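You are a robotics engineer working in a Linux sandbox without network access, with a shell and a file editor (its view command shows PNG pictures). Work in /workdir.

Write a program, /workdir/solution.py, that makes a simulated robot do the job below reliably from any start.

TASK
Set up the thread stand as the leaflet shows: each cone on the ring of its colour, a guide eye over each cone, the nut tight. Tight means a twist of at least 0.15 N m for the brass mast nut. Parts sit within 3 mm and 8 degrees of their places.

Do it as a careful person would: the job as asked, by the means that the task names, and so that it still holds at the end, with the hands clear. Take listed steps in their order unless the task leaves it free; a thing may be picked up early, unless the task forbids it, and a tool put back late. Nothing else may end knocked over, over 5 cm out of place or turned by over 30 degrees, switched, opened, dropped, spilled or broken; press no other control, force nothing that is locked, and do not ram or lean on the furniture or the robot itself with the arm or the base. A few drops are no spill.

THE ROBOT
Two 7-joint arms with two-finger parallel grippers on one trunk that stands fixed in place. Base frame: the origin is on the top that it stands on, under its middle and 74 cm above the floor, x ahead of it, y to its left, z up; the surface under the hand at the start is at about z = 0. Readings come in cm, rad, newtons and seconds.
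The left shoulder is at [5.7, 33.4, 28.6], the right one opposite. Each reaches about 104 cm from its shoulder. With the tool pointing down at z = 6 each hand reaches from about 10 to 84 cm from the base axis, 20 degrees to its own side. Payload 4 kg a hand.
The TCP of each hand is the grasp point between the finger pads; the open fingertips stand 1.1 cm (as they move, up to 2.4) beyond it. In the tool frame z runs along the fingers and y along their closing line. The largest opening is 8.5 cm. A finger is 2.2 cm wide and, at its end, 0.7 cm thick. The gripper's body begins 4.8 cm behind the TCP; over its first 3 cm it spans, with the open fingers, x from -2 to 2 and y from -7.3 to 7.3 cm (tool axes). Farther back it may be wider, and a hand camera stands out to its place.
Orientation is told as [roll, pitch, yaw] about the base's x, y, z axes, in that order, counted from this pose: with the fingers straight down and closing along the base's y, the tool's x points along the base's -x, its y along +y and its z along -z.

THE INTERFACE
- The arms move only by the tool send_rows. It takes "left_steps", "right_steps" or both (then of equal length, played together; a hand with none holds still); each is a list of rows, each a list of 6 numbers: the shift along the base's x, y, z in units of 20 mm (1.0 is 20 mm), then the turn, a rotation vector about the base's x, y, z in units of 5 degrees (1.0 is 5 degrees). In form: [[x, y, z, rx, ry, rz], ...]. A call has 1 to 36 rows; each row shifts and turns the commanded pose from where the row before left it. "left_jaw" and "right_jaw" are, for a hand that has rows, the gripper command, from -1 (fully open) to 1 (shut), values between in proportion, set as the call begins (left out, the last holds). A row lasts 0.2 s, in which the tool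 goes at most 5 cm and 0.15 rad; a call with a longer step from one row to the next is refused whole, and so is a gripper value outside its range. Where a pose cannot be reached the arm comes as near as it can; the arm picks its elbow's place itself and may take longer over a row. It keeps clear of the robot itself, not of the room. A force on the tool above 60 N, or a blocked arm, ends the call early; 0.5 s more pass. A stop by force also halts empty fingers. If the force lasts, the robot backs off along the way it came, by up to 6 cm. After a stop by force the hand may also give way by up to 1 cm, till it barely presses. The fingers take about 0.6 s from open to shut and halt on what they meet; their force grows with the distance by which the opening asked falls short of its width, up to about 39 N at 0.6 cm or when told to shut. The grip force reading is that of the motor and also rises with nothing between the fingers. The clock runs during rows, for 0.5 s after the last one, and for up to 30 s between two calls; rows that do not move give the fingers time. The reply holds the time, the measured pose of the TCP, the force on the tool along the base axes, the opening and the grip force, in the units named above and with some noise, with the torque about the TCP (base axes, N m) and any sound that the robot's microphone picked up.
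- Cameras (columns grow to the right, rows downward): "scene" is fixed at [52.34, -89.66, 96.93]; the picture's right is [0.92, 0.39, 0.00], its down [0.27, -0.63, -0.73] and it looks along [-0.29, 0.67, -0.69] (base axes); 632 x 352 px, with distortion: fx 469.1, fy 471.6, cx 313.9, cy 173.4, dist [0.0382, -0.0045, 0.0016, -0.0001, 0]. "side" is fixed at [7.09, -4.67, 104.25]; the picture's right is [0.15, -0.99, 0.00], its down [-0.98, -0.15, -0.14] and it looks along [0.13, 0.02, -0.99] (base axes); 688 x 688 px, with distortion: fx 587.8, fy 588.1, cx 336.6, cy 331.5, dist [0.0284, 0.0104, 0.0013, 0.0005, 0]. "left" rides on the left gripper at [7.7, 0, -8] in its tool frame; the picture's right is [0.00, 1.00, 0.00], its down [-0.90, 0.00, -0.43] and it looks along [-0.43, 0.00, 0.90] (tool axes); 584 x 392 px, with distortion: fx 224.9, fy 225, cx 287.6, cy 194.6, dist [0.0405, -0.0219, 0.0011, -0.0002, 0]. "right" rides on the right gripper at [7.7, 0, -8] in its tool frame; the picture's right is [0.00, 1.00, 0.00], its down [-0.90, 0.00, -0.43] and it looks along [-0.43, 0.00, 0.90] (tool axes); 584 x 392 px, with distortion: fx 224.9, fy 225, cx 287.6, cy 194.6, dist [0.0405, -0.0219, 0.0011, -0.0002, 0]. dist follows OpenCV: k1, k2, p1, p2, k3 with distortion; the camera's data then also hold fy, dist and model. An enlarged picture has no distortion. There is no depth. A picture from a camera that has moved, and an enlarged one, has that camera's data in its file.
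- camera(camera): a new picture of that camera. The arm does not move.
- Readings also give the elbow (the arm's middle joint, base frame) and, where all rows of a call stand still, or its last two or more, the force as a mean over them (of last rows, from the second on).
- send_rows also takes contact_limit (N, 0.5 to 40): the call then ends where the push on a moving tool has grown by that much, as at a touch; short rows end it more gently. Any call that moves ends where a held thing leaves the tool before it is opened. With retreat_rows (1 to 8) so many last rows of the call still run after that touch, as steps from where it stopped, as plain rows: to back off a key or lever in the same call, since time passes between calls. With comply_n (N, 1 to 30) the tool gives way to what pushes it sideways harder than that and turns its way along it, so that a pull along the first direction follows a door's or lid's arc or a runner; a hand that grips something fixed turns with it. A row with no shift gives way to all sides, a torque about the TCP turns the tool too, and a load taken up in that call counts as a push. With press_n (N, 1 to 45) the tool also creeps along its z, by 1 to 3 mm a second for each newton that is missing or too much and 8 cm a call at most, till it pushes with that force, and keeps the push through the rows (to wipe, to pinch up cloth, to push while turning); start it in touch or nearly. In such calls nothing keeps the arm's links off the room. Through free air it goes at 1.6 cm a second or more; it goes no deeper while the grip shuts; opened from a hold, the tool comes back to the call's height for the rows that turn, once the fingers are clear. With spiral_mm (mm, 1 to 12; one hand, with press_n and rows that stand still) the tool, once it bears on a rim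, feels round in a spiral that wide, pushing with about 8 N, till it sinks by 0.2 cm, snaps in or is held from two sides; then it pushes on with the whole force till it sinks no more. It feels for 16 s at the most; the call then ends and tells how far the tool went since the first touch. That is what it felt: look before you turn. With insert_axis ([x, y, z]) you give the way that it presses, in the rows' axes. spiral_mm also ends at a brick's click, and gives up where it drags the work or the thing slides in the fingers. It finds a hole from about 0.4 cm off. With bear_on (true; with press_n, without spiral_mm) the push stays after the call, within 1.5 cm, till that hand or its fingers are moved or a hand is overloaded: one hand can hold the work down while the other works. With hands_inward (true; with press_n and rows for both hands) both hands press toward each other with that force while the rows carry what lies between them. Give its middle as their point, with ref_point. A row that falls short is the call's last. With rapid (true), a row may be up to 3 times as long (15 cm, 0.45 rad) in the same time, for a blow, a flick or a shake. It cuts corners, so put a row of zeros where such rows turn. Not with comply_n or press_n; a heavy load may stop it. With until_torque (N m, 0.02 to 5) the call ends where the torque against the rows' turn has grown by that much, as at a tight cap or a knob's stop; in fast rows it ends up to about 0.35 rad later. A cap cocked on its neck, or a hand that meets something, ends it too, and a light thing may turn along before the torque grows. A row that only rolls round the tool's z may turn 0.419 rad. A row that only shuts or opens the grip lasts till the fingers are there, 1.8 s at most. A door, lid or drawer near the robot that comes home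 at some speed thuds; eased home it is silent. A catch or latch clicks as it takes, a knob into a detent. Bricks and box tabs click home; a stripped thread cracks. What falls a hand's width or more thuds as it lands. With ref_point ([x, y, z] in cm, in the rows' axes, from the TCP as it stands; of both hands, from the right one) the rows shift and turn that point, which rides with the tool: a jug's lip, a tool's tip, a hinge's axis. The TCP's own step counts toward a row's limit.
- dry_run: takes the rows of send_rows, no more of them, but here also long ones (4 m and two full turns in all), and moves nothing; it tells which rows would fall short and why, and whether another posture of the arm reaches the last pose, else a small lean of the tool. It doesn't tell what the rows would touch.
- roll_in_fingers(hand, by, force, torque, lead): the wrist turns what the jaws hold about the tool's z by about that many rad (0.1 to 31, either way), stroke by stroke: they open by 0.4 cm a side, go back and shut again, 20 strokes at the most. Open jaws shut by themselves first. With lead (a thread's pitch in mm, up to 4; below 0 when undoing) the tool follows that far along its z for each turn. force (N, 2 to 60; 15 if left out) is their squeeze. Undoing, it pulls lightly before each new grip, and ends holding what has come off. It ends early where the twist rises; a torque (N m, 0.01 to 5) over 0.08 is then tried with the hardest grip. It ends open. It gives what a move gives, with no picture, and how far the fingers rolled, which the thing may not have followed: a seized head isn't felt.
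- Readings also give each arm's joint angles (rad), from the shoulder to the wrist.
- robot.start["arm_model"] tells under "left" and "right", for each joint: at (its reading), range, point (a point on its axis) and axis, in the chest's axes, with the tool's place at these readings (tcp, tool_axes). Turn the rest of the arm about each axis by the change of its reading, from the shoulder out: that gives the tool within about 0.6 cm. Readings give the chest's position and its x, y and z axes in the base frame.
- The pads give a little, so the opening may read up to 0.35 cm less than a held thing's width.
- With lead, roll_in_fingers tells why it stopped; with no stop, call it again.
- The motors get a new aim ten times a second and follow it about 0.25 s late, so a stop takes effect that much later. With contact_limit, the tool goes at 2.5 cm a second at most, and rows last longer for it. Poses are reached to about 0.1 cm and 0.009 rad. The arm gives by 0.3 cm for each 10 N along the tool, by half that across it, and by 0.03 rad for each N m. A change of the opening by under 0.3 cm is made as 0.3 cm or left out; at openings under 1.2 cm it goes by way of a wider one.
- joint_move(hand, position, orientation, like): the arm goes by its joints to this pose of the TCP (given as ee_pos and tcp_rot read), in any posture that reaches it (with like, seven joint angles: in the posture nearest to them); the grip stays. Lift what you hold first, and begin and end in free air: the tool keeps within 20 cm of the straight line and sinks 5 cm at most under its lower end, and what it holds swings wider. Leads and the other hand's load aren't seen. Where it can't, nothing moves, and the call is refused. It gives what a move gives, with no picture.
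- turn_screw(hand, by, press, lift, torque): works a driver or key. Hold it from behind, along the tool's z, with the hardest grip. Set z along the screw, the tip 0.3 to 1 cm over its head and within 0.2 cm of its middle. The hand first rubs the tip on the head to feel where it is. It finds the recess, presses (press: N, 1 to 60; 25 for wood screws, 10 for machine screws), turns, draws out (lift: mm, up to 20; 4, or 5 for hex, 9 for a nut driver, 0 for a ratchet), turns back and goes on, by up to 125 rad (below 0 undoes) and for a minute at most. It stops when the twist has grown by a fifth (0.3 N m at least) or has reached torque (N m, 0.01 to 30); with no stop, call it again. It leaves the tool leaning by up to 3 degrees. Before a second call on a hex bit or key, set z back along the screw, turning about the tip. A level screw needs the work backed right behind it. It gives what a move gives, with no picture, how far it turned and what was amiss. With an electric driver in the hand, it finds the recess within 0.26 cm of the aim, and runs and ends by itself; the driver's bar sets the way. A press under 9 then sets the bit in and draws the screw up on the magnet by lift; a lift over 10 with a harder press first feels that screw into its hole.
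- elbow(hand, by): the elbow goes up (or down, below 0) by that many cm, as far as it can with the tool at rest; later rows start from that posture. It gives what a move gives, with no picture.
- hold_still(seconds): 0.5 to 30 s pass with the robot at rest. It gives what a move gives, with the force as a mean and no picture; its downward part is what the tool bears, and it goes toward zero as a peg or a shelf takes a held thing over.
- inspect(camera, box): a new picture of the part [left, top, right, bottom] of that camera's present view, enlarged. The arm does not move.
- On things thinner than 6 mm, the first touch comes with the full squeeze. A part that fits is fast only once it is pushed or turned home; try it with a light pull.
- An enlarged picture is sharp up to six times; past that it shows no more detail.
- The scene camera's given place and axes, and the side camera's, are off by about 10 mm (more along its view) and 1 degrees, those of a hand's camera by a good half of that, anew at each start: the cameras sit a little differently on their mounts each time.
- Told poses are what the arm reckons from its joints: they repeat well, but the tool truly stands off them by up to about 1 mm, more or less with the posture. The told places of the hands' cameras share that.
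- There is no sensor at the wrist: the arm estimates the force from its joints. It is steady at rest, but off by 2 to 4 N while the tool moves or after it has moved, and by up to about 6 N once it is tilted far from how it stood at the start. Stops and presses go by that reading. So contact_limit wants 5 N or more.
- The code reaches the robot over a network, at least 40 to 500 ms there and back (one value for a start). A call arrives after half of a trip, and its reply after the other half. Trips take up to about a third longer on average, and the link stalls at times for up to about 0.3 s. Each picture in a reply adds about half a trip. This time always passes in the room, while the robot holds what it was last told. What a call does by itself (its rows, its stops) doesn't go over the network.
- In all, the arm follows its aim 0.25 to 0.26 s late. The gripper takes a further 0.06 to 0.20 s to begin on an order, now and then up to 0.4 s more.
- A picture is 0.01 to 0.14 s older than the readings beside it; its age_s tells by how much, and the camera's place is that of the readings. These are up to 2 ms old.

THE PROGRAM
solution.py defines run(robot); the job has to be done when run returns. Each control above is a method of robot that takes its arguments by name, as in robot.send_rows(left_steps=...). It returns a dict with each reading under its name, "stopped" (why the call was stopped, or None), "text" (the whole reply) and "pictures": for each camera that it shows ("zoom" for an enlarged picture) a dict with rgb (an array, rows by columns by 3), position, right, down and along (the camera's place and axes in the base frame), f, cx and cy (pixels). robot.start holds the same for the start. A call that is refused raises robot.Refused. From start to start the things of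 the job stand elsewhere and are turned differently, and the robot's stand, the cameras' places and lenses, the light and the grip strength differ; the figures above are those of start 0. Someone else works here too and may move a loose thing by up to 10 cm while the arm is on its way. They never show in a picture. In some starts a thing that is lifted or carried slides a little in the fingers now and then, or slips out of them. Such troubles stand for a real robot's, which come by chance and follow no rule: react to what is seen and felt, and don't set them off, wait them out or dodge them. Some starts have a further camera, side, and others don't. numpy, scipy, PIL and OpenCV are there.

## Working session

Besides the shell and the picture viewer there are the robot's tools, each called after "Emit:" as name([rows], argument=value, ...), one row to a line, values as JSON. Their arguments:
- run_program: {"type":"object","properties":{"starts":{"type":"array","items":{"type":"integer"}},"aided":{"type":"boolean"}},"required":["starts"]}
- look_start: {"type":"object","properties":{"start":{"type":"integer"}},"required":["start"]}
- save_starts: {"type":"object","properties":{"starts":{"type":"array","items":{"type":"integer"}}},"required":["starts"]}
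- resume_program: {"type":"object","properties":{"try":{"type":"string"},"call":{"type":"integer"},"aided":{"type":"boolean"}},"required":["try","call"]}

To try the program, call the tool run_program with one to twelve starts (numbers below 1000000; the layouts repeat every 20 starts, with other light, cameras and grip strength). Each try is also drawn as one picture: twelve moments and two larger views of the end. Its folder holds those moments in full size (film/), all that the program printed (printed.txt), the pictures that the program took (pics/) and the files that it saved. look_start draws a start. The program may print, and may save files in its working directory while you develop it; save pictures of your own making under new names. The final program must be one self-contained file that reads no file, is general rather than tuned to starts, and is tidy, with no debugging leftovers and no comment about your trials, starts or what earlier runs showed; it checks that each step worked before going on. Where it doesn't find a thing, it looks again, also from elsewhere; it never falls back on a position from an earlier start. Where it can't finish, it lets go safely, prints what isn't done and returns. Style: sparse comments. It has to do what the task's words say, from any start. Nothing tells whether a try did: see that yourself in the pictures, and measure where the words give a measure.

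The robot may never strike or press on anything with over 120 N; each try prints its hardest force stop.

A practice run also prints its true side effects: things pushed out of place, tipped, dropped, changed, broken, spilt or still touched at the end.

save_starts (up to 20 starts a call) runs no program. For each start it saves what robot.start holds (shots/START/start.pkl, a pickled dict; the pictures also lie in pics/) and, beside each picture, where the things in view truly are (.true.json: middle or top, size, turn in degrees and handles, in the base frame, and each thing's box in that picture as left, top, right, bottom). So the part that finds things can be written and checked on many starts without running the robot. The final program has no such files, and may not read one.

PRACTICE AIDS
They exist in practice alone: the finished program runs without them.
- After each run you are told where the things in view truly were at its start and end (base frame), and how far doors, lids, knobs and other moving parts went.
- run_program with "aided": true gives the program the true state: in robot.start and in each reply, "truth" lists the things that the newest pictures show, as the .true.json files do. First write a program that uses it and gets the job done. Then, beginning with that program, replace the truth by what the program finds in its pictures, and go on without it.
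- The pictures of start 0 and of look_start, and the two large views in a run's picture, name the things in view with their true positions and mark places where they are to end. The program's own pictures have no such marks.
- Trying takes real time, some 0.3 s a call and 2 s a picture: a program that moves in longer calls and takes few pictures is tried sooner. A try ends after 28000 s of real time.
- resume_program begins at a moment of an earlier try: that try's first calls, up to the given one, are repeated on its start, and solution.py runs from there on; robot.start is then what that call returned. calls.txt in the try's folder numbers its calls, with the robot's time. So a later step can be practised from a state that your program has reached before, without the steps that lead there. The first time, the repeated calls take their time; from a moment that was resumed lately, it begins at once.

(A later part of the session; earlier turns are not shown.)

```bash
cd /workdir/dev/src; cat h_job.py h_rescue.py
```

```text
# Handling parts

LEANS = np.radians([0, 8, 15, 22, 29, 36, 44, -8, -15, -22, -30])
SPARE_OPENING = 1.6
TOUCH = 7.0
CARRY_HEIGHT = 4.5

# Search spans and freedoms for a held part that sits as it was taken, or that has slid.
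AS_TAKEN = {"": ([0.3, 0.2, 0, 0, 0, 0], [0.3, 0.3, 0.15, 0.01, 0.03, 0]),
            "washer": ([0.3, 0.2, 0, 0, 0, 0, 0.08], [0.3, 0.3, 0.008, 0.004, 0.004, 0, 0.1]),
            "guide": ([0.3, 0.2, 0, 0, 0, 0.3], [0.3, 0.3, 0.15, 0.01, 0.03, 0.05]),
            "mast": ([0.1, 0.1, 0, 0, 0.012, 0], [0.04, 0.1, 0.02, 0.01, 0.02, 0])}
SLID = ([0.5, 0, 0.6, 0, 0.25, 0], [0, 0, 0.15, 0, 0.03, 0])


def grip_poses(kind, place, yaws, lean):
    """Poses in which the fingertips hold an upright part; a leaning hand takes it nearer to their lower corner."""
    part = KINDS[kind]
    offset = (0.8 if part.height < 1 else 0.6) * np.clip(lean / 0.25, -1, 1)
    poses = np.zeros((len(yaws), 5))
    poses[:, 3], poses[:, 4] = yaws, lean
    tips = place + (part.tips + (1.1 - abs(offset)) * abs(np.sin(lean))) * UP
    poses[:, :3] = tips - tool_axes(poses) @ [-offset, 0, finger_reach(part.width)]
    return poses


def lift_from(kind, place):
    """How far the hand goes up from a grip at this place for the fingers to clear the part, and the part all else."""
    return max(SAFE_HEIGHT - place[2], KINDS[kind].height - KINDS[kind].tips + 2.5, 5.0)


def load_balls(kind, below):
    """Balls about the TCP that fill a part whose foot hangs `below` under it."""
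    ring = circle([0, 0, 0.5 - below], KINDS[kind].radius, 10)
    core = np.linspace([0, 0, 1.2 - below], [0, 0, 0], 6)
    return np.vstack([np.c_[ring, np.full(10, 0.5)], np.c_[core, np.full(6, 1.2)]])


def best_apart(costs, most):
    """Indices of the lowest finite costs, no two of them close together round the circle."""
    picks = []
    for k in np.argsort(costs):
        if np.isfinite(costs[k]) and len(picks) < most and all(abs(wrap(k - other, len(costs))) > 3 for other in picks):
            picks.append(k)
    return picks


class Handler(Scene):
    """Picks up, carries and puts down upright parts."""

    def __init__(self, robot):
        super().__init__(robot)
        self.held = self.hold = self.lean = self.origin = None
        self.way_out = 0.0
        self.vacated, self.last_seen = [], []
        self.setbacks = Counter()

    def pose_costs(self, arm, poses, lift, obstacles, opening):
        """For each pose, the cost of coming down to it from `lift` above; infinite if that is blocked or out of reach."""
        column = np.concatenate([raised(poses, rise) for rise in (0, 1.5, 3.5, lift / 2, lift)])
        gap = obstacles.clearance(column, opening).reshape(5, -1).min(0)
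        reach = arm.reach_margin(column).reshape(5, -1).min(0)
        parked = Obstacles([], [ball for other in self.resting - {arm} for ball in other.balls()], [])
        twist = arm.to_polar(poses)[:, 3]
        costs = 4 * np.maximum(1.5 - gap, 0) + 0.3 * np.maximum(4 - gap, 0) + np.maximum(3 - reach, 0)
        costs += 3 * ((twist - 2.85) / 2.7) ** 4 + 0.6 * np.maximum(3 - parked.clearance(raised(poses, lift + 4), 8.5), 0)
        return np.where((gap > 0.1) & (reach > 0) & arm.can_take(poses), costs, np.inf)

    def stance_costs(self, arm, thing, lean, without=()):
        """For each of YAWS past the thing's own, the cost of holding it where it stands."""
        poses = grip_poses(thing.kind, thing.place, thing.yaw + YAWS, lean)
        obstacles = self.obstacles(without=[thing, *without], above=thing.place[2] + 0.1)
        costs = self.pose_costs(arm, poses, lift_from(thing.kind, thing.place), obstacles, KINDS[thing.kind].width + SPARE_OPENING)
        return costs + 4 * self.setbacks[(arm, lean, *thing.place // 2)]

    def note_setback(self, arm, lean, place):
        self.setbacks[(arm, lean, *place // 2)] += 1

    def transfers(self, thing, seat, leans=LEANS):
        """Ways (cost, arm, lean, yaw) to pick the thing up so that it can be put at the seat, the best first."""
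        period = KINDS[thing.kind].period or YAWS[1]
        pairs = np.where(np.abs(wrap(YAWS[:, None] - YAWS, period)) < 0.01, 0, np.inf)
        if thing.kind == "mast":
            pairs[np.abs(wrap(YAWS, SIXTH)) > 0.01] = np.inf
        ways = []
        for arm, lean in product(self.arms, leans):
            picks = self.stance_costs(arm, thing, lean)
            if np.isfinite(picks).any():
                twists = [arm.to_polar(grip_poses(end.kind, end.place, end.yaw + YAWS, lean))[:, 3] for end in (thing, seat)]
                costs = pairs + self.stance_costs(arm, seat, lean, [thing]) + 0.3 * np.abs(twists[0][:, None] - twists[1])
                costs = costs.min(1) + picks + max(9 * lean, -14 * lean) + 1.5 * (arm in self.resting)
                costs += 0.2 * np.abs(twists[0] - arm.to_polar(arm.pose)[3])
                ways += [(costs[k], arm, lean, thing.yaw + YAWS[k]) for k in best_apart(costs, 3)]
        return sorted(ways, key=lambda way: way[0])

    def free_spots(self, thing):
        """Places with room for the thing, where parts have stood or round the base; near and roomy ones first."""
        spots = np.vstack([*self.vacated, *(circle(self.base.place, radius, 24) for radius in (15, 19, 23))])
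        gaps = self.obstacles(without=[thing]).gap(spots + 0.3 * UP) - KINDS[thing.kind].radius
        costs = 0.1 * np.linalg.norm(spots[:, :2] - thing.place[:2], axis=1) - np.minimum(gaps, 4)
        costs[:len(self.vacated)] -= 2
        return [Thing(thing.kind, spots[k], thing.yaw, thing.colour) for k in np.argsort(costs) if gaps[k] > 1.0]

    def relays(self, thing, seat, leans):
        """Ways (cost, transfers, spot) to move the thing to a spot from which it can go to the seat, the best first."""
        relays = []
        for spot in self.free_spots(thing)[:30]:
            second = self.transfers(spot, seat, leans)
            first = second and self.transfers(thing, spot)
            if first:
                relays.append((first[0][0] + second[0][0] + 3, first, spot))
        return sorted(relays, key=lambda relay: relay[0])

    def look_down_on(self, arm, thing, load=(), yaws=YAWS, lean=0.0, turn=0.0):
        """Bring the camera straight over a thing, with the hand turned by about `turn`."""
        camera = thing.place * [1, 1, 0] + max(thing.place[2] + KINDS[thing.kind].height + 16.5, SAFE_HEIGHT + 11) * UP
        poses = np.array([arm.camera_pose(camera, yaw, lean) for yaw in yaws])
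        obstacles = self.obstacles(arm, [self.held])
        turning = np.abs(arm.to_polar(poses)[:, 3] - arm.to_polar(arm.pose)[3] - turn)
        costs = np.where(arm.can_take(poses) & (obstacles.clearance(poses, arm.opening, load) > 1.5), turning, np.inf)
        return any(arm.travel(poses[k], obstacles, load, floor=poses[k, 2]) for k in best_apart(costs, 3))

    def seen_from_above(self, arm, thing, test):
        """Whether the test passes in one of three views down on the thing."""
        return any(self.look_down_on(arm, thing, turn=turn) and test(arm, thing) for turn in (0, 1.5, -3))

    def forget(self, thing):
        self.things = [other for other in self.things if other is not thing and (thing.kind, other.kind) != ("mast", "block")]
        self.last_seen.append(thing.place)

    def lose(self, thing, how="is not where it was"):
        self.forget(thing)
        raise Trouble(f"the {thing.kind} {how}")

    def hover_over(self, thing, ways):
        """Bring a hand over the thing in the first of the ways that its arm can go; gives that way."""
        lift = lift_from(thing.kind, thing.place)
        for cost, arm, lean, yaw in ways[:8]:
            self.use(arm)
            if not arm.mount.any() and thing.kind != "mast":
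                self.calibrate(arm, thing, 1.5)
            grip = grip_poses(thing.kind, thing.place, [yaw], lean)[0]
            dbg("pick", thing.kind, thing.place, arm.name, np.degrees([lean, yaw]), "cost %.1f" % cost)
            if arm.travel(raised(grip, lift), self.obstacles(arm), floor=SAFE_HEIGHT + 2.5,
                          then=raised(grip, np.linspace(lift, 0, 4)[:, None]), opening=KINDS[thing.kind].width + SPARE_OPENING):
                self.way_out = grip[2] + lift
                return arm, lean, yaw
            self.note_setback(arm, lean, thing.place)
        raise Trouble(f"no arm gets to the {thing.kind}")

    def close_on(self, arm, kind):
        """Shut the fingers on a part; where their opening does not bear it out, they open again."""
        part = KINDS[kind]
        arm.set_jaws(part.width - part.squeeze)
        if arm.emptied:
            arm.set_jaws(part.width - part.squeeze)
        dbg("  gripped", arm.opening, arm.read("grasp_force"))
        if part.narrowest < arm.opening < part.width + 0.5:
            return True
        arm.set_jaws(part.width + SPARE_OPENING)
        return False

    def pick(self, thing, ways):
        """Take the thing and lift it; gives the arm that holds it."""
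        kind, planned = KINDS[thing.kind], thing.place
        arm, lean, yaw = self.hover_over(thing, ways)
        lift = lift_from(thing.kind, thing.place)
        if thing.kind == "mast" and not self.fit(arm, thing, 0.3):
            self.lose(thing)
        for rise, span in ((min(lift, kind.height - kind.tips + 1.5), 1.5), (0, 0.5)):
            if thing.kind != "mast" and not self.measure(arm, thing, span, just_seen=not rise):
                self.note_setback(arm, lean, thing.place)
                self.lose(thing)
            if apart(thing.place, planned) > 1.0:
                raise Trouble(f"the {thing.kind} has been moved")
            grip = grip_poses(thing.kind, thing.place, [yaw], lean)[0]
            if rise:
                arm.slide(raised(grip, lift))
            if not arm.slide(raised(grip, rise), contact_limit=TOUCH):
                self.note_setback(arm, lean, thing.place)
                raise Trouble(f"the hand met something on its way to the {thing.kind}")
        if not self.close_on(arm, thing.kind):
            self.note_setback(arm, lean, thing.place)
            raise Trouble(f"the fingers got no hold of the {thing.kind}")
        self.held, self.lean, self.origin = thing, lean, replace(thing)
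        self.hold = Frame((thing.place - arm.place) @ arm.axes,
                          arm.axes.T @ turn_matrix((thing.yaw if kind.period == THIRD else yaw) * UP))
        if thing.kind == "washer":
            self.hold.axes[:, 1] *= 1 - kind.squeeze / kind.width
        self.vacated += [thing.place] * int(thing.place[2] == 0)
        arm.shift_to(grip[2] + CARRY_HEIGHT, 0.9)
        if thing.kind == "washer":
            self.check_hold(arm, look=True)
        else:
            self.confirm_hold(arm)
        return arm

    def cover(self, arm, thing):
        if self.held:
            self.held.place = self.held_frame(arm).place
        return super().cover(arm, thing)

    def held_frame(self, arm):
        return Frame(arm.place + arm.axes @ self.hold.place, arm.axes @ self.hold.axes)

    def check_hold(self, arm, look=False):
        self.held.place = self.held_frame(arm).place
        doubtful, arm.emptied = look or arm.emptied, False
        if arm.opening < KINDS[self.held.kind].narrowest or doubtful and not self.measure_hold(arm):
            thing, self.held = self.held, None
            DROP(self, arm, thing)
            arm.set_jaws(KINDS[thing.kind].width + SPARE_OPENING)
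            self.note_setback(arm, self.lean, thing.place * [1, 1, 0])
            self.lose(thing, "slipped out of the fingers")

    def confirm_hold(self, arm):
        self.check_hold(arm)
        if not self.measure_hold(arm):
            raise Trouble(f"the {self.held.kind} does not sit right in the fingers")

    def measure_hold(self, arm):
        """See how the part sits in the fingers now; a poor picture leaves what a clear one has shown."""
        thing, guess = self.held, self.held_frame(arm)
        kind, outline = KINDS[thing.kind], OUTLINES["held mast" if thing.kind == "mast" else thing.kind]
        if thing.kind == "mast":
            views = [arm.look_at(guess.points(np.array([[0, 0, z]])), margin) for z, margin in ((1.0, 2.5), (MAST_LENGTH - 1, 2.0))]
        else:
            views = [arm.look_at(guess.points(outline[:, :3]), 0.8)]
        best, (span, freedom) = Frame(guess.place, guess.axes), AS_TAKEN.get(thing.kind, AS_TAKEN[""])
        for more_span, more_freedom in ((0, 0), np.pad(SLID, ((0, 0), (0, len(span) - 6)))):
            frame = fit_outline(views, outline, guess, np.add(span, more_span), np.add(freedom, more_freedom),
                                self.cover(arm, thing), kind.tips + 0.4)
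            dbg("  hold", thing.kind, (frame.place - guess.place) @ guess.axes, turn_between(guess.axes / np.linalg.norm(guess.axes, axis=0), frame.axes / np.linalg.norm(frame.axes, axis=0)) @ guess.axes * 1000, "sq %.2f" % (np.linalg.norm(frame.axes[:, 1]) * kind.width), "match %.2f" % frame.match, TRUE(thing, frame))
            between_fingers = (guess.place - frame.place) @ guess.axes[:, 2] < kind.height - kind.tips - 0.1
            if between_fingers and frame.match > best.match + 0.08:
                best = frame
            if best.match > 0.88:
                break
        if best.match > max(LEAST_MATCH.get(thing.kind, 0.62), self.hold.match - 0.25):
            self.hold = Frame((best.place - arm.place) @ arm.axes, arm.axes.T @ best.axes, best.match)
        # The bright mast hardly shows against a pale ground; the opening tells that it is there.
        return thing.kind == "mast" or self.hold.match > 0 and best.match > 0.5

    def pose_for(self, arm, seat, yaw=None):
        """The hand's pose that stands the held part upright at the seat, turned as near to `yaw` as it may be."""
        pose = np.r_[0, 0, 0, arm.pose[3] if yaw is None else yaw, 0]
        pose[4] = np.arctan2(self.hold.axes[0, 2], -self.hold.axes[2, 2])
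        period = KINDS[seat.kind].period
        if period:
            pose[3] += wrap(seat.yaw - Frame(pose[:3], tool_axes(pose) @ self.hold.axes).yaw, period)
        pose[:3] = seat.place - tool_axes(pose) @ self.hold.place
        return pose

    def let_down(self, arm, route, obstacles, load, lowest):
        """The route lowered wherever the table is known to be free, so that a part that slips has not far to fall."""
        path = np.vstack([arm.pose, route])
        heights = path[:, 2].copy()
        free = np.array([0 < k < len(route) and self.is_scanned(circle(pose[:3], 7, 8)) for k, pose in enumerate(path)])
        for z in np.arange(lowest, heights.max())[::-1]:
            trial = at_height(path, np.minimum(path[:, 2], z))
            free &= (obstacles.clearance(trial, arm.opening, load) > 2.5) & (arm.reach_margin(trial) > 1)
            heights[free] = trial[free, 2]
        rows_apart = np.abs(np.arange(len(path)) - np.arange(len(path))[:, None])
        path = at_height(path, np.minimum(path[:, 2], (heights - 3 * np.maximum(rows_apart - 1, 0)).max(1)))
        moving = np.abs(wrap(np.diff(path, axis=0))).max(1) > 0.002
        dbg("    let down", path[1:][moving, 2] - lowest + CARRY_HEIGHT)
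        return path[1:][moving] if moving.any() else route

    def carry(self, arm, seat, above=CARRY_HEIGHT):
        """Bring the held part over the seat."""
        thing, lift = self.held, lift_from(seat.kind, seat.place)
        costs = self.stance_costs(arm, seat, self.lean, [thing])
        poses = np.array([self.pose_for(arm, seat, seat.yaw + yaw) for yaw in YAWS])
        costs = costs[np.round((poses[:, 3] - seat.yaw) / YAWS[1]).astype(int) % len(YAWS)]
        costs += 0.3 * np.abs(arm.to_polar(poses)[:, 3] - arm.to_polar(arm.pose)[3]) + np.abs(poses[:, 3] - seat.yaw - YAWS)
        below = poses[0, 2] - seat.place[2]
        obstacles, load = self.obstacles(arm, [thing]), load_balls(seat.kind, below)
        for k in best_apart(costs, 4):
            arrived = arm.travel(raised(poses[k], above), obstacles, load, floor=SAFE_HEIGHT + below,
                                 then=raised(poses[k], np.linspace(0, lift, 4)[:, None]),
                                 reshape=lambda route: self.let_down(arm, route, obstacles, load, CARRY_HEIGHT + below))
            self.check_hold(arm)
            if arrived:
                self.way_out = poses[k, 2] + lift
                return True
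        self.note_setback(arm, self.lean, seat.place)
        return False

    def let_go(self, arm):
        """Open the fingers where the part stands and go straight up."""
        thing, self.held = self.held, None
        arm.set_jaws(KINDS[thing.kind].width + 1.2)
        self.back_out()

    def back_out(self):
        if self.way_out > self.arm.pose[2]:
            self.arm.shift_to(self.way_out)
        self.way_out = 0.0

    def put_aside(self, arm, spots):
        """Stand the held part on the table at the first of the spots that the arm gets to."""
        thing = self.held
        spot = next((spot for spot in spots[:30] if self.carry(arm, spot)), None)
        if not spot:
            raise Trouble(f"there is no place to put the {thing.kind} down")
        seen = self.measure_hold(arm)
        pose = self.pose_for(arm, spot)
        arm.slide(np.r_[pose[:2], arm.pose[2], pose[3:]])
        if arm.slide(raised(pose, 1.5), contact_limit=TOUCH):
            arm.slide(raised(pose, -0.05), 0.3, contact_limit=TOUCH)
        self.check_hold(arm)
        self.let_go(arm)
        thing.place, thing.yaw = spot.place, spot.yaw
        if not seen:
            self.forget(thing)


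# Standing a fallen part up

PICK_LEANS = np.radians(np.arange(-35, 60, 10))
PUT_LEANS = {"washer": (-0.6, 1.0), "holder": (-0.6, 1.15), "cone": (-0.7, 1.3)}
LYING = 1.67
GRIP_OVER_MIDDLE = {"washer": 0.0, "holder": 0.2, "cone": 1.3}
LEAST_AGREEMENT = {"washer": 0.6, "holder": 0.55, "cone": 0.35}


class Rescuer(Handler):
    """Finds a part that has fallen out of the fingers, and stands it on the table again."""

    def could_lie_at(self, points, kind, camera, near, within):
        """Whether the points are in the open near a place, and not in line with a known thing that looks alike."""
        free = Obstacles(ROBOT_POSTS, [], self.leaflets).gap(points) > -0.5
        free &= np.linalg.norm((points - near)[..., :2], axis=-1) < within
        for thing in self.things:
            if thing.kind == kind or (kind, thing.kind) == ("holder", "base"):
                middle = thing.place + KINDS[thing.kind].height / 2 * UP
                free &= np.linalg.norm(np.cross(middle - camera, unit(points - camera)), axis=-1) > 1.2
        return free

    def lies_in(self, views, overview, step, near, within):
        silhouettes = Silhouettes(views, typical(np.log(overview.rgb + 6)), step.kind, step.colour)
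        return silhouettes.search(lambda points: self.could_lie_at(points, step.kind, views[0].place, near, within))

    def examine(self, step, place):
        """How the step's part lies near a place, as close views from three sides tell; None if it is not there."""
        arm = self.look_round(place)
        if not arm:
            return None
        overview, views = arm.picture(), []
        for offset in ([-3, -8, 25], [-11, 0, 24], [-3, 8, 25]):
            poses = [arm.camera_pose(place + turn_matrix(yaw * UP) @ offset, yaw) for yaw in arm.pose[3] + NEAREST_FIRST]
            if self.go_to_any(arm, poses):
                views.append(arm.look_at(place, KINDS[step.kind].height / 2 + 4))
        found = self.lies_in(views, overview, step, place, 3) if len(views) > 1 else []
        LIE(self, step, place, overview, views, found)
        return found[0][0] if found and found[0][1] > LEAST_AGREEMENT[step.kind] else None

    def leaning_costs(self, arm, kind, poses, obstacles):
        """The wrist leans best to the side."""
        costs = self.pose_costs(arm, poses, SAFE_HEIGHT, obstacles, KINDS[kind].width + SPARE_OPENING)
        return costs + 8 * np.maximum(np.abs(np.sin(poses[:, 4]) * np.cos(arm.to_polar(poses)[:, 3])) - 0.3, 0)

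    def righting_grips(self, kind, lie):
        """Ways (arm, pose, lean) to grip the part across its level diameter, the best first.

        At that lean of the hand it is upright, or else on its side, to be stood up in a second go.
        """
        part, middle = KINDS[kind], lie[:3]
        axis = lie[3:] * (np.sign(lie[5]) if kind == "washer" else 1)
        yaws = np.arctan2(axis[1], axis[0]) + YAWS
        yaws = yaws[np.abs(heading(yaws + np.pi / 2) @ axis) < 0.1]
        options = np.array(list(product(yaws, PICK_LEANS, (0.2, 0.5, 0.9), [0] if kind == "washer" else [0, LYING, -LYING])))
        yaws, leans, depths, tilts = options.T
        poses = np.c_[np.zeros((len(yaws), 3)), yaws, leans]
        poses[:, :3] = middle + GRIP_OVER_MIDDLE[kind] * axis + tool_axes(poses)[:, :, 2] * (depths - finger_reach(part.width))[:, None]
        wanted = wrap(leans + tilts - np.arctan2(heading(yaws) @ axis, axis[2]))
        put_leans = np.clip(wanted, *PUT_LEANS[kind])
        awry = np.abs(wanted - put_leans)
        costs = np.where(awry < 0.25, 14 * awry + 10 * np.abs(heading(yaws + np.pi / 2) @ axis) - 3 * depths, np.inf)
        costs += 13 * (tilts != 0) + 4 * leans**2 + 3 * put_leans**2 + 5 * np.maximum(-leans, 0) + 5 * np.maximum(-put_leans, 0)
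        core = min(part.width, part.height) / 2
        body = [np.r_[middle + along * axis, core] for along in np.linspace(-1, 1, 4) * (part.height / 2 - core)]
        obstacles = Obstacles([*self.obstacles().posts, (*middle[:2], 50, 0, 0)], body, self.leaflets)
        ways = {}
        for arm in self.arms:
            totals = costs + self.leaning_costs(arm, kind, poses, obstacles) + 1.5 * (arm in self.resting)
            totals += [4 * self.setbacks[(arm, lean, *middle // 2)] for lean in leans]
            for k in np.argsort(totals)[:np.isfinite(totals).sum()]:
                ways.setdefault((arm, tilts[k], yaws[k] // 1, leans[k] // 0.35), (totals[k], arm, poses[k], put_leans[k]))
        return [way[1:] for way in sorted(ways.values(), key=lambda way: way[0])]

    def righting_puts(self, arm, kind, lie, grip, lean):
        """Poses at this lean that put the gripped part down on a free spot, the best first."""
        spots, obstacles = self.free_spots(Thing(kind, lie[:3]))[:15], self.obstacles()
        poses = np.array([[*spot.place, yaw, lean] for spot, yaw in product(spots, YAWS[::3])])
        middles, axes = np.einsum("nij,kj->kni", tool_axes(poses), np.array([lie[:3] - grip[:3], lie[3:]]) @ tool_axes(grip))
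        poses[:, 2] -= lowest(kind, np.c_[poses[:, :3], axes])
        room = obstacles.gap(body_points(kind, np.c_[poses[:, :3], axes])).min(1)
        poses[:, :3] -= middles
        twists = arm.to_polar(poses)[:, 3]
        costs = self.leaning_costs(arm, kind, poses, obstacles) + np.arange(len(poses)) / 100 - np.minimum(room, 4)
        costs += 2 * np.abs(np.cos(twists)) + 0.5 * np.abs(twists - arm.to_polar(grip)[3])
        costs = np.where(room > 1, costs, np.inf).reshape(len(spots), -1)
        picks = [row * costs.shape[1] + k for row in np.argsort(costs.min(1))[:3] for k in best_apart(costs[row], 3)]
        return poses[sorted(picks, key=costs.ravel().take)]

    def stand_up(self, kind, lie):
        """Take the fallen part and turn it in the air; where it is put down is to be looked at again."""
        opening, swing = KINDS[kind].width + SPARE_OPENING, KINDS[kind].height / 2 + 2.5
        self.last_seen.append(lie[:3])
        for arm, grip, lean in self.righting_grips(kind, lie)[:12]:
            self.use(arm)
            obstacles, above = self.obstacles(arm), raised(grip, SAFE_HEIGHT + swing - grip[2])
            puts = self.righting_puts(arm, kind, lie, grip, lean)
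            dbg("  righting", arm.name, grip[:3], np.degrees([*grip[3:], lean]), len(puts))
            if len(puts) and arm.travel(above, obstacles, floor=above[2], then=np.linspace(above, grip, 5), opening=opening):
                puts = [put for put in puts if not arm.falls_short(arm.trace(arm.to_polar([above, raised(put, above[2] - put[2]), put])))]
                if puts:
                    break
        else:
            raise Trouble(f"no arm gets to the fallen {kind}")
        self.note_setback(arm, grip[4], lie[:3])
        self.way_out = above[2]
        if not (arm.slide(raised(grip, swing + 1)) and arm.slide(grip, contact_limit=TOUCH) and self.close_on(arm, kind)):
            raise Trouble(f"the fingers got no hold of the fallen {kind}")
        PEEK(self, arm, "gripped")
        arm.shift_to(grip[2] + CARRY_HEIGHT, 0.9)
        for put in (*puts, grip):
            if arm.emptied or arm.travel(raised(put, 3), obstacles, [[0, 0, 0, swing]], floor=above[2], then=put[None]):
                break
        if not arm.emptied:
            arm.slide(raised(put, -0.5), 0.3, contact_limit=TOUCH)
        PEEK(self, arm, "put")
        self.last_seen[-1] = arm.place * [1, 1, 0]
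        arm.set_jaws(opening)
        self.back_out()

    def rescue(self, step, overview, refuted):
        """Look in an overview for the step's part lying fallen, and set it right."""
        for guess, score in self.lies_in([overview], overview, step, self.base.place, 55):
            dbg("  candidate", guess, "%.2f" % score)
            if score > LEAST_AGREEMENT[step.kind] - 0.1 and all(apart(guess, place) > 2.5 for place in refuted):
                lie = self.examine(step, guess[:3])
                if lie is not None:
                    self.stand_up(step.kind, lie)
                    raise Trouble(f"the {step} had fallen")
                refuted.append(guess)
```

```bash
cd /workdir/dev/src; cat i_job.py y_dbg.py z_exp.py
```

```text
# The job

ATTEMPTS = 10
NUT_TORQUE, NUT_LEAD = 0.22, 1.0
NUT_START = 2.3


@dataclass(eq=False)
class Step:
    """A part, the kind of thing that takes it, its seat in that thing's frame, and how far it slides on."""
    kind: str
    host: str
    seat: np.ndarray
    entry: float
    colour: str = ""
    part: Thing = None

    def __str__(self):
        return f"{self.colour} {self.kind}".strip()


class Job(Rescuer):
    def __init__(self, robot):
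        super().__init__(robot)
        self.steps = [Step("washer", "base", pin + DISC_TOP * UP, 4.0) for pin in PINS]
        self.steps += [Step("holder", "base", pin + 2.2 * UP, 3.2) for pin in PINS]
        self.steps += [Step("cone", "base", pin + 2.2 * UP, 3.4) for pin in PINS]
        self.steps += [Step("mast", "base", SOCKET_FLOOR * UP, SOCKET_TOP - SOCKET_FLOOR),
                       Step("guide", "mast", MAST_SHOULDER * UP, MAST_LENGTH - MAST_SHOULDER),
                       Step("nut", "guide", NUT_START * UP, MAST_LENGTH - MAST_SHOULDER - NUT_START)]
        self.tight = self.square = self.turned_back = False

    def fitted(self, kind):
        return self.base if kind == "base" else next(step.part for step in self.steps if step.kind == kind)

    def loose(self, kind, colour=""):
        return [thing for thing in self.all_of(kind) if thing not in self.riders and colour in ("", thing.colour)]

    def missing(self):
        wanted = [(step.kind, step.colour) for step in self.steps if not step.part]
        return {kind for kind, colour in wanted if len(self.loose(kind, colour)) < wanted.count((kind, colour))}

    def seat_of(self, step):
        host = self.fitted(step.host)
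        return Thing(step.kind, host.place + host.axes @ step.seat, host.yaw, step.colour)

    def tick_off(self, step, part):
        step.part = part
        self.riders.append(part)

    def undone(self):
        return ([f"fitting the {step}" for step in self.steps if not step.part] + ["tightening the nut"] * (not self.tight)
                + ["setting the guide's eyes over the cones"] * (not self.square))

    def scan_for_missing(self, arm):
        """Scan from where the arm is; tells whether all parts are known now."""
        self.scan(arm, sorted("block" if kind == "mast" else kind for kind in self.missing() | {"cone"}))
        if not self.all_of("mast"):
            self.things += [Thing("mast", block.place + MAST_FOOT_IN_BLOCK * UP) for block in self.all_of("block")[:1]]
        return not self.missing()

    def search(self):
        return any(self.scan_for_missing(arm) for arm in self.lookouts(self.base.place))

    def first_glance(self):
        bases = [base for picture in self.rig.robot.start["pictures"].values() for base in find_bases(View(picture))]
        if bases:
            best = max(bases, key=lambda base: base.score)
            self.move_base(best.place, best.yaw)
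            self.base_in_doubt = False
        self.find_leaflets(self.base.place)

    def get_ready(self):
        if self.base_in_doubt:
            self.find_base()
        arm = min(self.arms, key=lambda arm: apart(arm.shoulder, self.base.place))
        self.use(arm)
        view = arm.look_at(circle(self.base.place, DISC_RADIUS), 1.0)
        colours = [ring_colour(view, self.base.place + self.base.axes @ pin + DISC_TOP * UP) for pin in PINS]
        dbg("rings", colours)
        if sorted(colours) != sorted(RING_COLOURS):
            self.base_in_doubt = True
            raise Trouble("the rings' colours could not be told")
        for step, colour in zip((step for step in self.steps if step.kind == "cone"), colours):
            step.colour = colour
        self.search()
        self.find_leaflets(self.base.place)
        return True

    def check_seats(self, kind):
        """A part that has slipped out may have fallen on to a seat."""
        arm = self.look_round(self.base.place)
        for step in self.steps:
            if arm and step.kind == kind and not step.part and self.sits(arm, self.seat_of(step)):
                self.things.append(self.seat_of(step))
                self.tick_off(step, self.things[-1])
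                dbg("  found on its seat:", str(step))

    def vantages(self, kind):
        """Bring a camera over where things were lost and, while one of this kind is missing, to the lookouts."""
        while self.last_seen:
            arm = self.look_round(self.last_seen.pop())
            if arm:
                yield arm
        lookouts = self.lookouts(self.base.place)
        while kind in self.missing() and (arm := next(lookouts, None)):
            yield arm

    def take_stock(self, step):
        """Find again what has been moved or lost."""
        if self.base_in_doubt:
            self.find_base()
        refuted = []
        for count, arm in enumerate(self.vantages(step.kind)):
            self.scan_for_missing(arm)
            if step.kind in self.missing():
                overview = arm.picture()
                if count == 0:
                    self.check_seats(step.kind)
                if step.kind in self.missing() and step.kind in BODIES:
                    self.rescue(step, overview, refuted)
        if not (step.part or self.loose(step.kind, step.colour)):
            raise Trouble(f"no {step} was found")
        if step.kind == "mast" and not step.part:
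            mast = self.loose("mast")[0]
            arms = sorted(self.arms, key=lambda arm: apart(arm.shoulder, mast.place) + 15 * (arm in self.resting))
            if not any(self.use(arm) or self.look_down_on(arm, mast) and self.measure(arm, mast, 1.2) for arm in arms):
                self.lose(mast)

    def sight_seat(self, arm, step):
        """The seat as the camera of the carrying hand sees it."""
        host = self.fitted(step.host)
        frame = self.fit(arm, host, 0.5, 0.2 * (step.host == "base")) or self.fit(arm, host, 2.5, 0.2)
        if not frame:
            return None
        self.move_base(self.base.place + frame.place - host.place, frame.yaw if host is self.base else self.base.yaw)
        host.yaw = frame.yaw
        return Thing(step.kind, frame.points(step.seat[None])[0], frame.yaw, step.colour)

    def insert(self, arm, step):
        """Put the held part on its seat, over which it hangs; gives the seat."""
        if step.host != "base":
            self.look_down_on(arm, self.fitted("mast"), load_balls(step.kind, 4), arm.pose[3:4], arm.pose[4])
        seat = self.sight_seat(arm, step)
        if not seat:
            self.base_in_doubt = True
            raise Trouble(f"the {step.host} is not where it was")
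        self.confirm_hold(arm)
        pose = self.pose_for(arm, seat)
        arm.slide(np.r_[pose[:2], arm.pose[2], pose[3:]])
        for attempt in range(3):
            if not arm.slide(raised(pose, step.entry + 1.0), **({} if attempt else {"contact_limit": TOUCH})):
                self.check_hold(arm)
                raise Trouble(f"the {step} met something on its way")
            if step.host == "base":
                seat = self.sight_seat(arm, step) or seat
            self.confirm_hold(arm)
            pose = self.pose_for(arm, seat)
            arm.slide(raised(pose, step.entry + 0.4), 0.3)
            arm.slide(raised(pose, -0.3), 0.25, contact_limit=TOUCH)
            self.check_hold(arm)
            if attempt and self.held.place[2] > seat.place[2] + 0.25:
                arm.feel_down(3, 8)
                self.check_hold(arm)
            dbg("  inserted: short %.2f" % (self.held.place[2] - seat.place[2]), "F", arm.read("contact_force"))
            if self.held.place[2] < seat.place[2] + 0.25:
                return seat
            PEEK(self, arm, "stuck")
            arm.shift_to(pose[2] + step.entry + 1.0, 0.5)
        raise Trouble(f"the {step} does not go on")

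    def sits(self, arm, thing):
        frame = self.fit(arm, thing, 0.5, 0.3)
        return bool(frame) and np.abs(frame.place - thing.place).max() < 0.3

    def is_seated(self, arm, thing):
        return self.sits(arm, thing) or self.seen_from_above(arm, thing, self.sits)

    def fit_part(self, step):
        STATE(self, step)
        self.take_stock(step)
        if step.part:
            return True
        seat, leans = self.seat_of(step), LEANS if step.host == "base" else LEANS[:1]
        options = [(thing, self.transfers(thing, seat, leans)) for thing in self.loose(step.kind, step.colour)]
        thing, ways = min(options, key=lambda option: option[1][0][0] if option[1] else np.inf)
        if not ways or ways[0][0] > 12:
            relays = self.relays(thing, seat, leans)
            if relays and (not ways or relays[0][0] < ways[0][0]):
                self.put_aside(self.pick(thing, relays[0][1]), [spot for _, _, spot in relays])
                return False
        arm = self.pick(thing, ways)
        if not self.carry(arm, seat, max(CARRY_HEIGHT, step.entry + 1.5)):
            raise Trouble(f"the {arm.name} arm does not get the {step} to its seat")
        seat = self.insert(arm, step)
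        thing.place, thing.yaw = seat.place, seat.yaw
        if step.kind == "nut":
            self.held = None
            self.screw_down(arm)
        else:
            self.let_go(arm)
            if not self.is_seated(arm, thing):
                self.lose(thing, "does not sit in its place")
        self.tick_off(step, thing)
        return True

    def reach_for(self, arm, thing):
        """Bring the open fingers round a part on top of the mast; gives the hand's pose there."""
        costs = self.stance_costs(arm, thing, 0, [self.fitted(kind) for kind in ("mast", "guide", "nut")])
        costs += np.abs(wrap(thing.yaw + YAWS - arm.pose[3]))
        _, _, yaw = self.hover_over(thing, [(0, arm, 0, thing.yaw + YAWS[k]) for k in best_apart(costs, 3)])
        grip = grip_poses(thing.kind, thing.place, [yaw], 0)[0]
        if not arm.slide(grip, contact_limit=TOUCH):
            raise Trouble(f"the hand met something on its way to the {thing.kind}")
        return grip

    def screw_down(self, arm):
        """Run the nut down until it takes the torque, and go up; the fingers are round it."""
        STATE(self, "screw down")
        for _ in range(5):
            reply = self.rig.call("roll_in_fingers", hand=arm.name, by=31, force=20, torque=NUT_TORQUE, lead=NUT_LEAD)
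            dbg("  roll", arm.place, arm.read("tcp_rot"), reply["text"][reply["text"].find("fingers rolled"):].replace("\n", "; "))
            arm.resync()
            PEEK(self, arm, "rolled")
            self.tight = "torque asked" in (reply["stopped"] or "")
            if self.tight:
                break
        self.back_out()

    def confirm_nut(self, step):
        """The nut has to have taken the torque and to sit on the guide; else it is turned on, or fitted anew."""
        STATE(self, "confirm nut")
        if not step.part:
            self.fit_part(step)
            return False
        arm, nut = self.arm, step.part
        nut.place = self.fitted("guide").place + KINDS["guide"].height * UP
        self.tight = self.tight and self.is_seated(arm, nut)
        if self.tight:
            return True
        nut.place = nut.place + 0.35 * UP
        frame = self.look_down_on(arm, nut) and self.fit(arm, nut, 0.6, 0.4)
        if not frame:
            step.part = None
            self.riders.remove(nut)
            self.lose(nut, "is not on the mast")
        nut.place = frame.place
        self.reach_for(arm, nut)
        self.screw_down(arm)
        return False

    def square_up(self):
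        """Tightening turns mast and guide to the end of their play: turn them back by the guide's hub."""
        STATE(self, "square up")
        arm, guide = self.arm, self.fitted("guide")
        if not self.seen_from_above(arm, guide, lambda arm, guide: self.measure(arm, guide, 0.6, 0.3)):
            raise Trouble("the guide was not seen on the mast")
        error = wrap(guide.yaw - self.base.yaw, THIRD)
        dbg("  guide is off by %.1f deg" % np.degrees(error))
        self.square = abs(error) < np.radians(5.0 if self.turned_back else 2.2)
        if not self.square:
            self.turned_back = True
            grip = self.reach_for(arm, guide)
            arm.set_jaws(KINDS["guide"].width - 0.3)
            arm.follow(grip - np.linspace(0, 0.85 * error, 5)[1:, None] * np.eye(5)[3])
            arm.set_jaws(KINDS["guide"].width + SPARE_OPENING)
            self.back_out()
        return self.square

    def recover(self):
        """Get the hand up and empty."""
        if self.arm:
            self.back_out()
        if self.held:
            self.check_hold(self.arm)
            self.note_setback(self.arm, self.lean, self.origin.place)
            self.put_aside(self.arm, [self.origin, *self.free_spots(self.held)])

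    def keep_at(self, action, *arguments):
        """Repeat an action until it tells that it is done."""
        for _ in range(ATTEMPTS):
            try:
                self.recover()
                if action(*arguments):
                    return
            except Trouble as trouble:
                dbg("TROUBLE", trouble)
                print(f"Trying again: {trouble}.")
        raise Trouble("too many attempts failed")

    def clear_hands(self):
        for arm in self.arms:
            self.rest(arm)
        return True


def run(robot):
    job = Job(SPY(robot))
    try:
        RESTORE(job) or job.first_glance()
        RESTORED() or job.keep_at(job.get_ready)
        for step in job.steps:
            if not step.part:
                job.keep_at(job.fit_part, step)
        job.keep_at(job.confirm_nut, job.steps[-1])
        job.keep_at(job.square_up)
    except Trouble as trouble:
        print(f"Giving up: {trouble}.")
    try:
        job.keep_at(job.clear_hands)
    except Trouble:
        print("The hands could not be got clear.")
    print("Not done: " + ", ".join(job.undone()) + "." if job.undone() else "The thread stand is set up.")
    dbg("END", job.undone(), job.rig.readings["t"], FINAL(job))




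import pickle, time, builtins, traceback
_LOG = open("dbg.txt", "w")
_ST = dict(truth=[], n=0, calls=0, t0=time.time())
def dbg(*a):
    builtins.print(*[np.array2string(np.asarray(x, float), precision=2, suppress_small=True, separator=",", max_line_width=999).replace(" ", "") if isinstance(x, np.ndarray) else x for x in a], file=_LOG, flush=True)
KEEP = False
def FEAT(*a): pass
def DRY(arm, reply):
    if "fall short" in reply["text"]: dbg("    dry", arm.name, reply["text"][reply["text"].find("("):][:120])
def SPY(robot):
    class Rec:
        Refused = robot.Refused; start = robot.start
        def __getattr__(s, k):
            def f(**kw):
                _ST["calls"] += 1
                r = getattr(robot, k)(**kw)
                if r.get("truth") and r.get("pictures"): _ST["truth"] = r["truth"]; _watch(r)
                _ST["last"] = r
                return r
            return f
    _ST["truth"] = _ST["first"] = robot.start.get("truth") or []
    _ST["known"] = [(t["name"], t["centre"]) for t in _ST["first"]]
    return Rec()
def _watch(r):
    for t in r["truth"]:
        c = np.array(t["centre"])
        if any(t["name"].endswith(v) for v in _NAMES.values()) and not any(n == t["name"] and np.linalg.norm(c - p) < 0.5 for n, p in _ST["known"]):
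            if c[2] - t["size"][2] / 2 < 1.0 or t["tilt"] > 8: dbg("TRUTH new place", t["name"], c, "tilt", t["tilt"], "yaw", t["yaw"], "c%d" % _ST["calls"])
            _ST["known"].append((t["name"], c))
def FINAL(job): return ""
_NAMES = {'washer': 'felt washer', 'holder': 'cone holder', 'cone': 'thread cone', 'guide': 'thread guide', 'nut': 'brass mast nut', 'block': 'mast block', 'base': 'stand base', 'mast': 'stand mast'}
def TRUE(thing, frame):
    tag = "#%d c%d" % (_ST["n"], _ST["calls"])
    ts = [t for t in _ST["truth"] if t["name"].endswith(_NAMES[thing.kind])]
    if not ts: return tag
    mid = frame.points(np.array([[0, 0, {"base": 2.7}.get(thing.kind, KINDS[thing.kind].height / 2)]]))[0]
    t = min(ts, key=lambda t: np.linalg.norm(mid - t["centre"]))
    return tag + " true-err " + str(np.round(mid - t["centre"], 2).tolist()) + (" %.1f" % np.degrees(wrap(frame.yaw - np.radians(t["yaw"] + 90), KINDS[thing.kind].period)) if KINDS[thing.kind].period else "")
def TRUE_LEAFLET(l):
    ts = [t for t in _ST["first"] + _ST["truth"] if t["name"] == "leaflet"]
    if not ts: return ""
    t = min(ts, key=lambda t: apart(t["centre"], l)); yaw = np.radians(t["yaw"] + 90); c = np.array(t["centre"]) - 9.65 * heading(yaw)
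    return "true-err " + str(np.round(np.array(l) - [c[0], c[1], yaw], 2).tolist())
def SHOW(views, visible, fitted, edges):
    _ST["n"] += 1
    pickle.dump(dict(views=[dict({k: x for k, x in vars(v).items() if k != "rgb"}, png=cv2.imencode(".png", v.rgb.round().astype(np.uint8))[1]) for v in views], place=fitted.place, axes=fitted.axes, rows=visible, match=fitted.match), open("fit%03d.pkl" % _ST["n"], "wb")) if KEEP else None
    for i, (v, rows, (pts, px, n)) in enumerate(zip(views, visible, edges)):
        im = v.rgb.clip(0, 255).astype(np.uint8).copy()
        for u in v.project(fitted.points(rows[:, :3])): cv2.circle(im, tuple(np.round(u * 16).astype(int)), 18, (0, 120, 255), -1, cv2.LINE_AA, 4)
        uv = v.project(fitted.points(pts))
        for u, r in zip(uv, ((uv - px) * n).sum(1)): cv2.circle(im, tuple(np.round(u * 16).astype(int)), 20, (0, 255, 0) if abs(r) < 1.2 else (255, 0, 0), -1, cv2.LINE_AA, 4)
        cv2.imwrite("fit%03d%s.jpg" % (_ST["n"], "ab"[i]), im[:, :, ::-1])
def PEEK(job, arm, tag):
    _ST["n"] += 1
    v = arm.look_at(arm.place + 2 * arm.axes[:, 2], 5)
    cv2.imwrite("fit%03da.jpg" % _ST["n"], v.rgb.clip(0, 255).astype(np.uint8)[:, :, ::-1])
    dbg("  peek", tag, "#%d c%d" % (_ST["n"], _ST["calls"]), [(t["name"][-6:], t["centre"], t["yaw"]) for t in _ST["truth"] if apart(t["centre"], arm.place) < 3])
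def DROP(job, arm, thing):
    dbg("DROP", thing.kind, arm.place, _ST["last"]["text"][-300:])
    for k in range(2):
        _ST["n"] += 1
        v = arm.picture() if k == 0 else View(job.rig.call("camera", camera="scene")["pictures"]["scene"])
        cv2.imwrite("fit%03da.jpg" % _ST["n"], v.rgb.clip(0, 255).astype(np.uint8)[:, :, ::-1]); dbg("  picture #%d" % _ST["n"])

def _pack(v): return dict({k: x for k, x in vars(v).items() if k != "rgb"}, png=cv2.imencode(".png", v.rgb.round().clip(0, 255).astype(np.uint8))[1])
def LIE(job, step, place, overview, views, found):
    _ST["n"] += 1
    ts = [t for t in _ST["truth"] if t["name"].endswith(_NAMES[step.kind]) and t["name"].startswith(step.colour)]
    t = min(ts, key=lambda t: apart(t["centre"], place)) if ts else None
    lie, score = found[0] if found else (np.r_[place, 0, 0, 1], 0)
    dbg("  LIE", str(step), lie[:3], "tilt %.0f az %.0f score %.2f views %d" % (np.degrees(np.arccos(lie[5])), np.degrees(np.arctan2(lie[4], lie[3])), score, len(views)), "#%d c%d" % (_ST["n"], _ST["calls"]),
        *(("true-err", lie[:3] - t["centre"], "tilt", t["tilt"]) if t else ()))
    pickle.dump(dict(kind=step.kind, colour=step.colour, place=place, full=_pack(overview), near=[_pack(v) for v in views], true=t, truth=_ST["truth"], things=[_plain(t) for t in job.things], leaflets=job.leaflets, lie=lie, score=score), open("lie%03d.pkl" % _ST["n"], "wb"))
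    ims = []
    for v in views:
        im = v.rgb.clip(0, 255).astype(np.uint8).copy()
        for j, u in enumerate(v.project(body_points(step.kind, lie))): cv2.circle(im, tuple(np.round(u * 16).astype(int)), 24, (0, 255, 0) if j < 20 else (255, 0, 255), -1, cv2.LINE_AA, 4)
        ims.append(cv2.resize(im, (292, 196)))
    if ims: cv2.imwrite("fit%03da.jpg" % _ST["n"], np.hstack(ims)[:, :, ::-1])
_SAVED = None
def _plain(t): return None if t is None else dict(vars(t))
def STATE(job, step):
    dbg("STEP", str(step), job.rig.readings["t"], "c%d" % _ST["calls"], "real %.0f" % (time.time() - _ST["t0"]))
    idx = lambda t: job.things.index(t) if t in job.things else None
    pickle.dump(dict(things=[_plain(t) for t in job.things], base=idx(job.base), parts=[(idx(s.part), s.colour) for s in job.steps], leaflets=job.leaflets, extra={k: getattr(job, k) for k in ("way_out", "scanned", "vacated", "last_seen", "tight", "base_in_doubt")}, arm=job.arm.name, calls=_ST["calls"],
                     arms=[(a.mount, a.calibrated, a.aim, a.aim_axes, a in job.resting, {k: v for k, v in a.lens.items() if k != "rgb"}) for a in job.arms]), open("state%d.pkl" % _ST["calls"], "wb"))
def RESTORED(): return bool(_SAVED)
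def RESTORE(job):
    if not _SAVED: return False
    import base64
    d = pickle.loads(base64.b64decode(_SAVED))
    job.things = [Thing(**t) for t in d["things"]]; job.base = job.things[d["base"]]; job.leaflets = d["leaflets"]; _ST["calls"] = d["calls"]
    for s, (i, c) in zip(job.steps, d["parts"]): s.part, s.colour = None if i is None else job.things[i], c
    for a, (m, c, aim, ax, r, lens) in zip(job.arms, d["arms"]):
        a.mount, a.calibrated, a.aim, a.aim_axes, a.lens = m, c, aim, ax, dict(lens, rgb=np.zeros((392, 584, 3)))
        if r: job.resting.add(a)
        if a.name == d["arm"]: job.arm = a
    vars(job).update(d["extra"]); job.riders = [s.part for s in job.steps if s.part]
    return True


def _drop(job, rng, kind, where):
    things = job.loose(kind); things = [t for t in things if t.colour != "green"]
    thing = things[rng.integers(len(things))]
    if where == "table":
        spots = job.free_spots(thing); gaps = job.obstacles(without=[thing]).gap(np.array([s.place for s in spots]) + 0.3 * UP)
        spots = [s for s, g in zip(spots, gaps) if g > 5] or spots
    else:
        r = rng.uniform(*{"base": (2, 7), "edge": (8, 10.5)}[where])
        spots = [Thing(kind, job.base.place + r * heading(a) + 5.5 * UP) for a in rng.uniform(0, 7, 6)]
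    first = {"washer": 0, "holder": -0.38, "cone": 0}[kind] * (where == "table")
    for spot in spots[:8]:
        ways = job.transfers(thing, spot, LEANS[np.abs(LEANS - first) < 0.02]) or job.transfers(thing, spot)
        if ways: break
    arm = job.pick(thing, ways)
    job.carry(arm, spot, 7 if where == "table" else rng.uniform(1, 4))
    if where == "table":
        for lean in (1.0, 0.8, -0.8):
            goal = arm.pose; goal[4] = lean; goal[2] -= 3
            if not arm.falls_short(arm.line(goal)) and job.obstacles(arm, [thing]).clearance(arm.line(goal), 8.5).min() > 0.5:
                arm.slide(goal); break
    at = arm.place
    job.held = None; job.things.remove(thing)
    goal = arm.pose; goal[:3] += 0.8 * heading(rng.uniform(0, 7))
    arm.follow([goal, goal, goal], 8.5); arm.resync(); arm.shift_to(25); job.way_out = 0
    job.rig.call("hold_still", seconds=3)
    return thing, at
def run(robot):
    job = Job(SPY(robot)); job.first_glance(); job.keep_at(job.get_ready); job.scanned = []
    rng = np.random.default_rng(int(abs(robot.start["left_ee_pos"][0]) * 100))
    job.keep_at(job.fit_part, job.steps[0])
    plan = [("cone", "table"), ("holder", "table"), ("washer", "base"), ("holder", "base"), ("cone", "table"), ("washer", "edge"), ("holder", "table"), ("cone", "base")]
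    for kind, where in plan:
        try:
            job.recover()
            thing, at = _drop(job, rng, kind, where)
            job.last_seen.append(at * [1, 1, 0])
            step = next(s for s in job.steps if not s.part and (s.kind, s.colour) == (kind, thing.colour))
            dbg("DROPPED", kind, where, at, "c%d" % _ST["calls"], "real %.0f" % (time.time() - _ST["t0"]))
            for k in range(4):
                try:
                    job.recover(); job.take_stock(step)
                    if kind not in job.missing(): break
                except Trouble as trouble:
                    dbg("TROUBLE", trouble)
            dbg("RESULT", kind, where, "ok" if kind not in job.missing() else "FAILED", "after", k, "j", job.arm.read("joint angles"))
            if kind in job.missing(): break
        except Exception as e:
            dbg("EXC", traceback.format_exc()[-600:])
            if not isinstance(e, Trouble): break
    job.keep_at(job.clear_hands)
```

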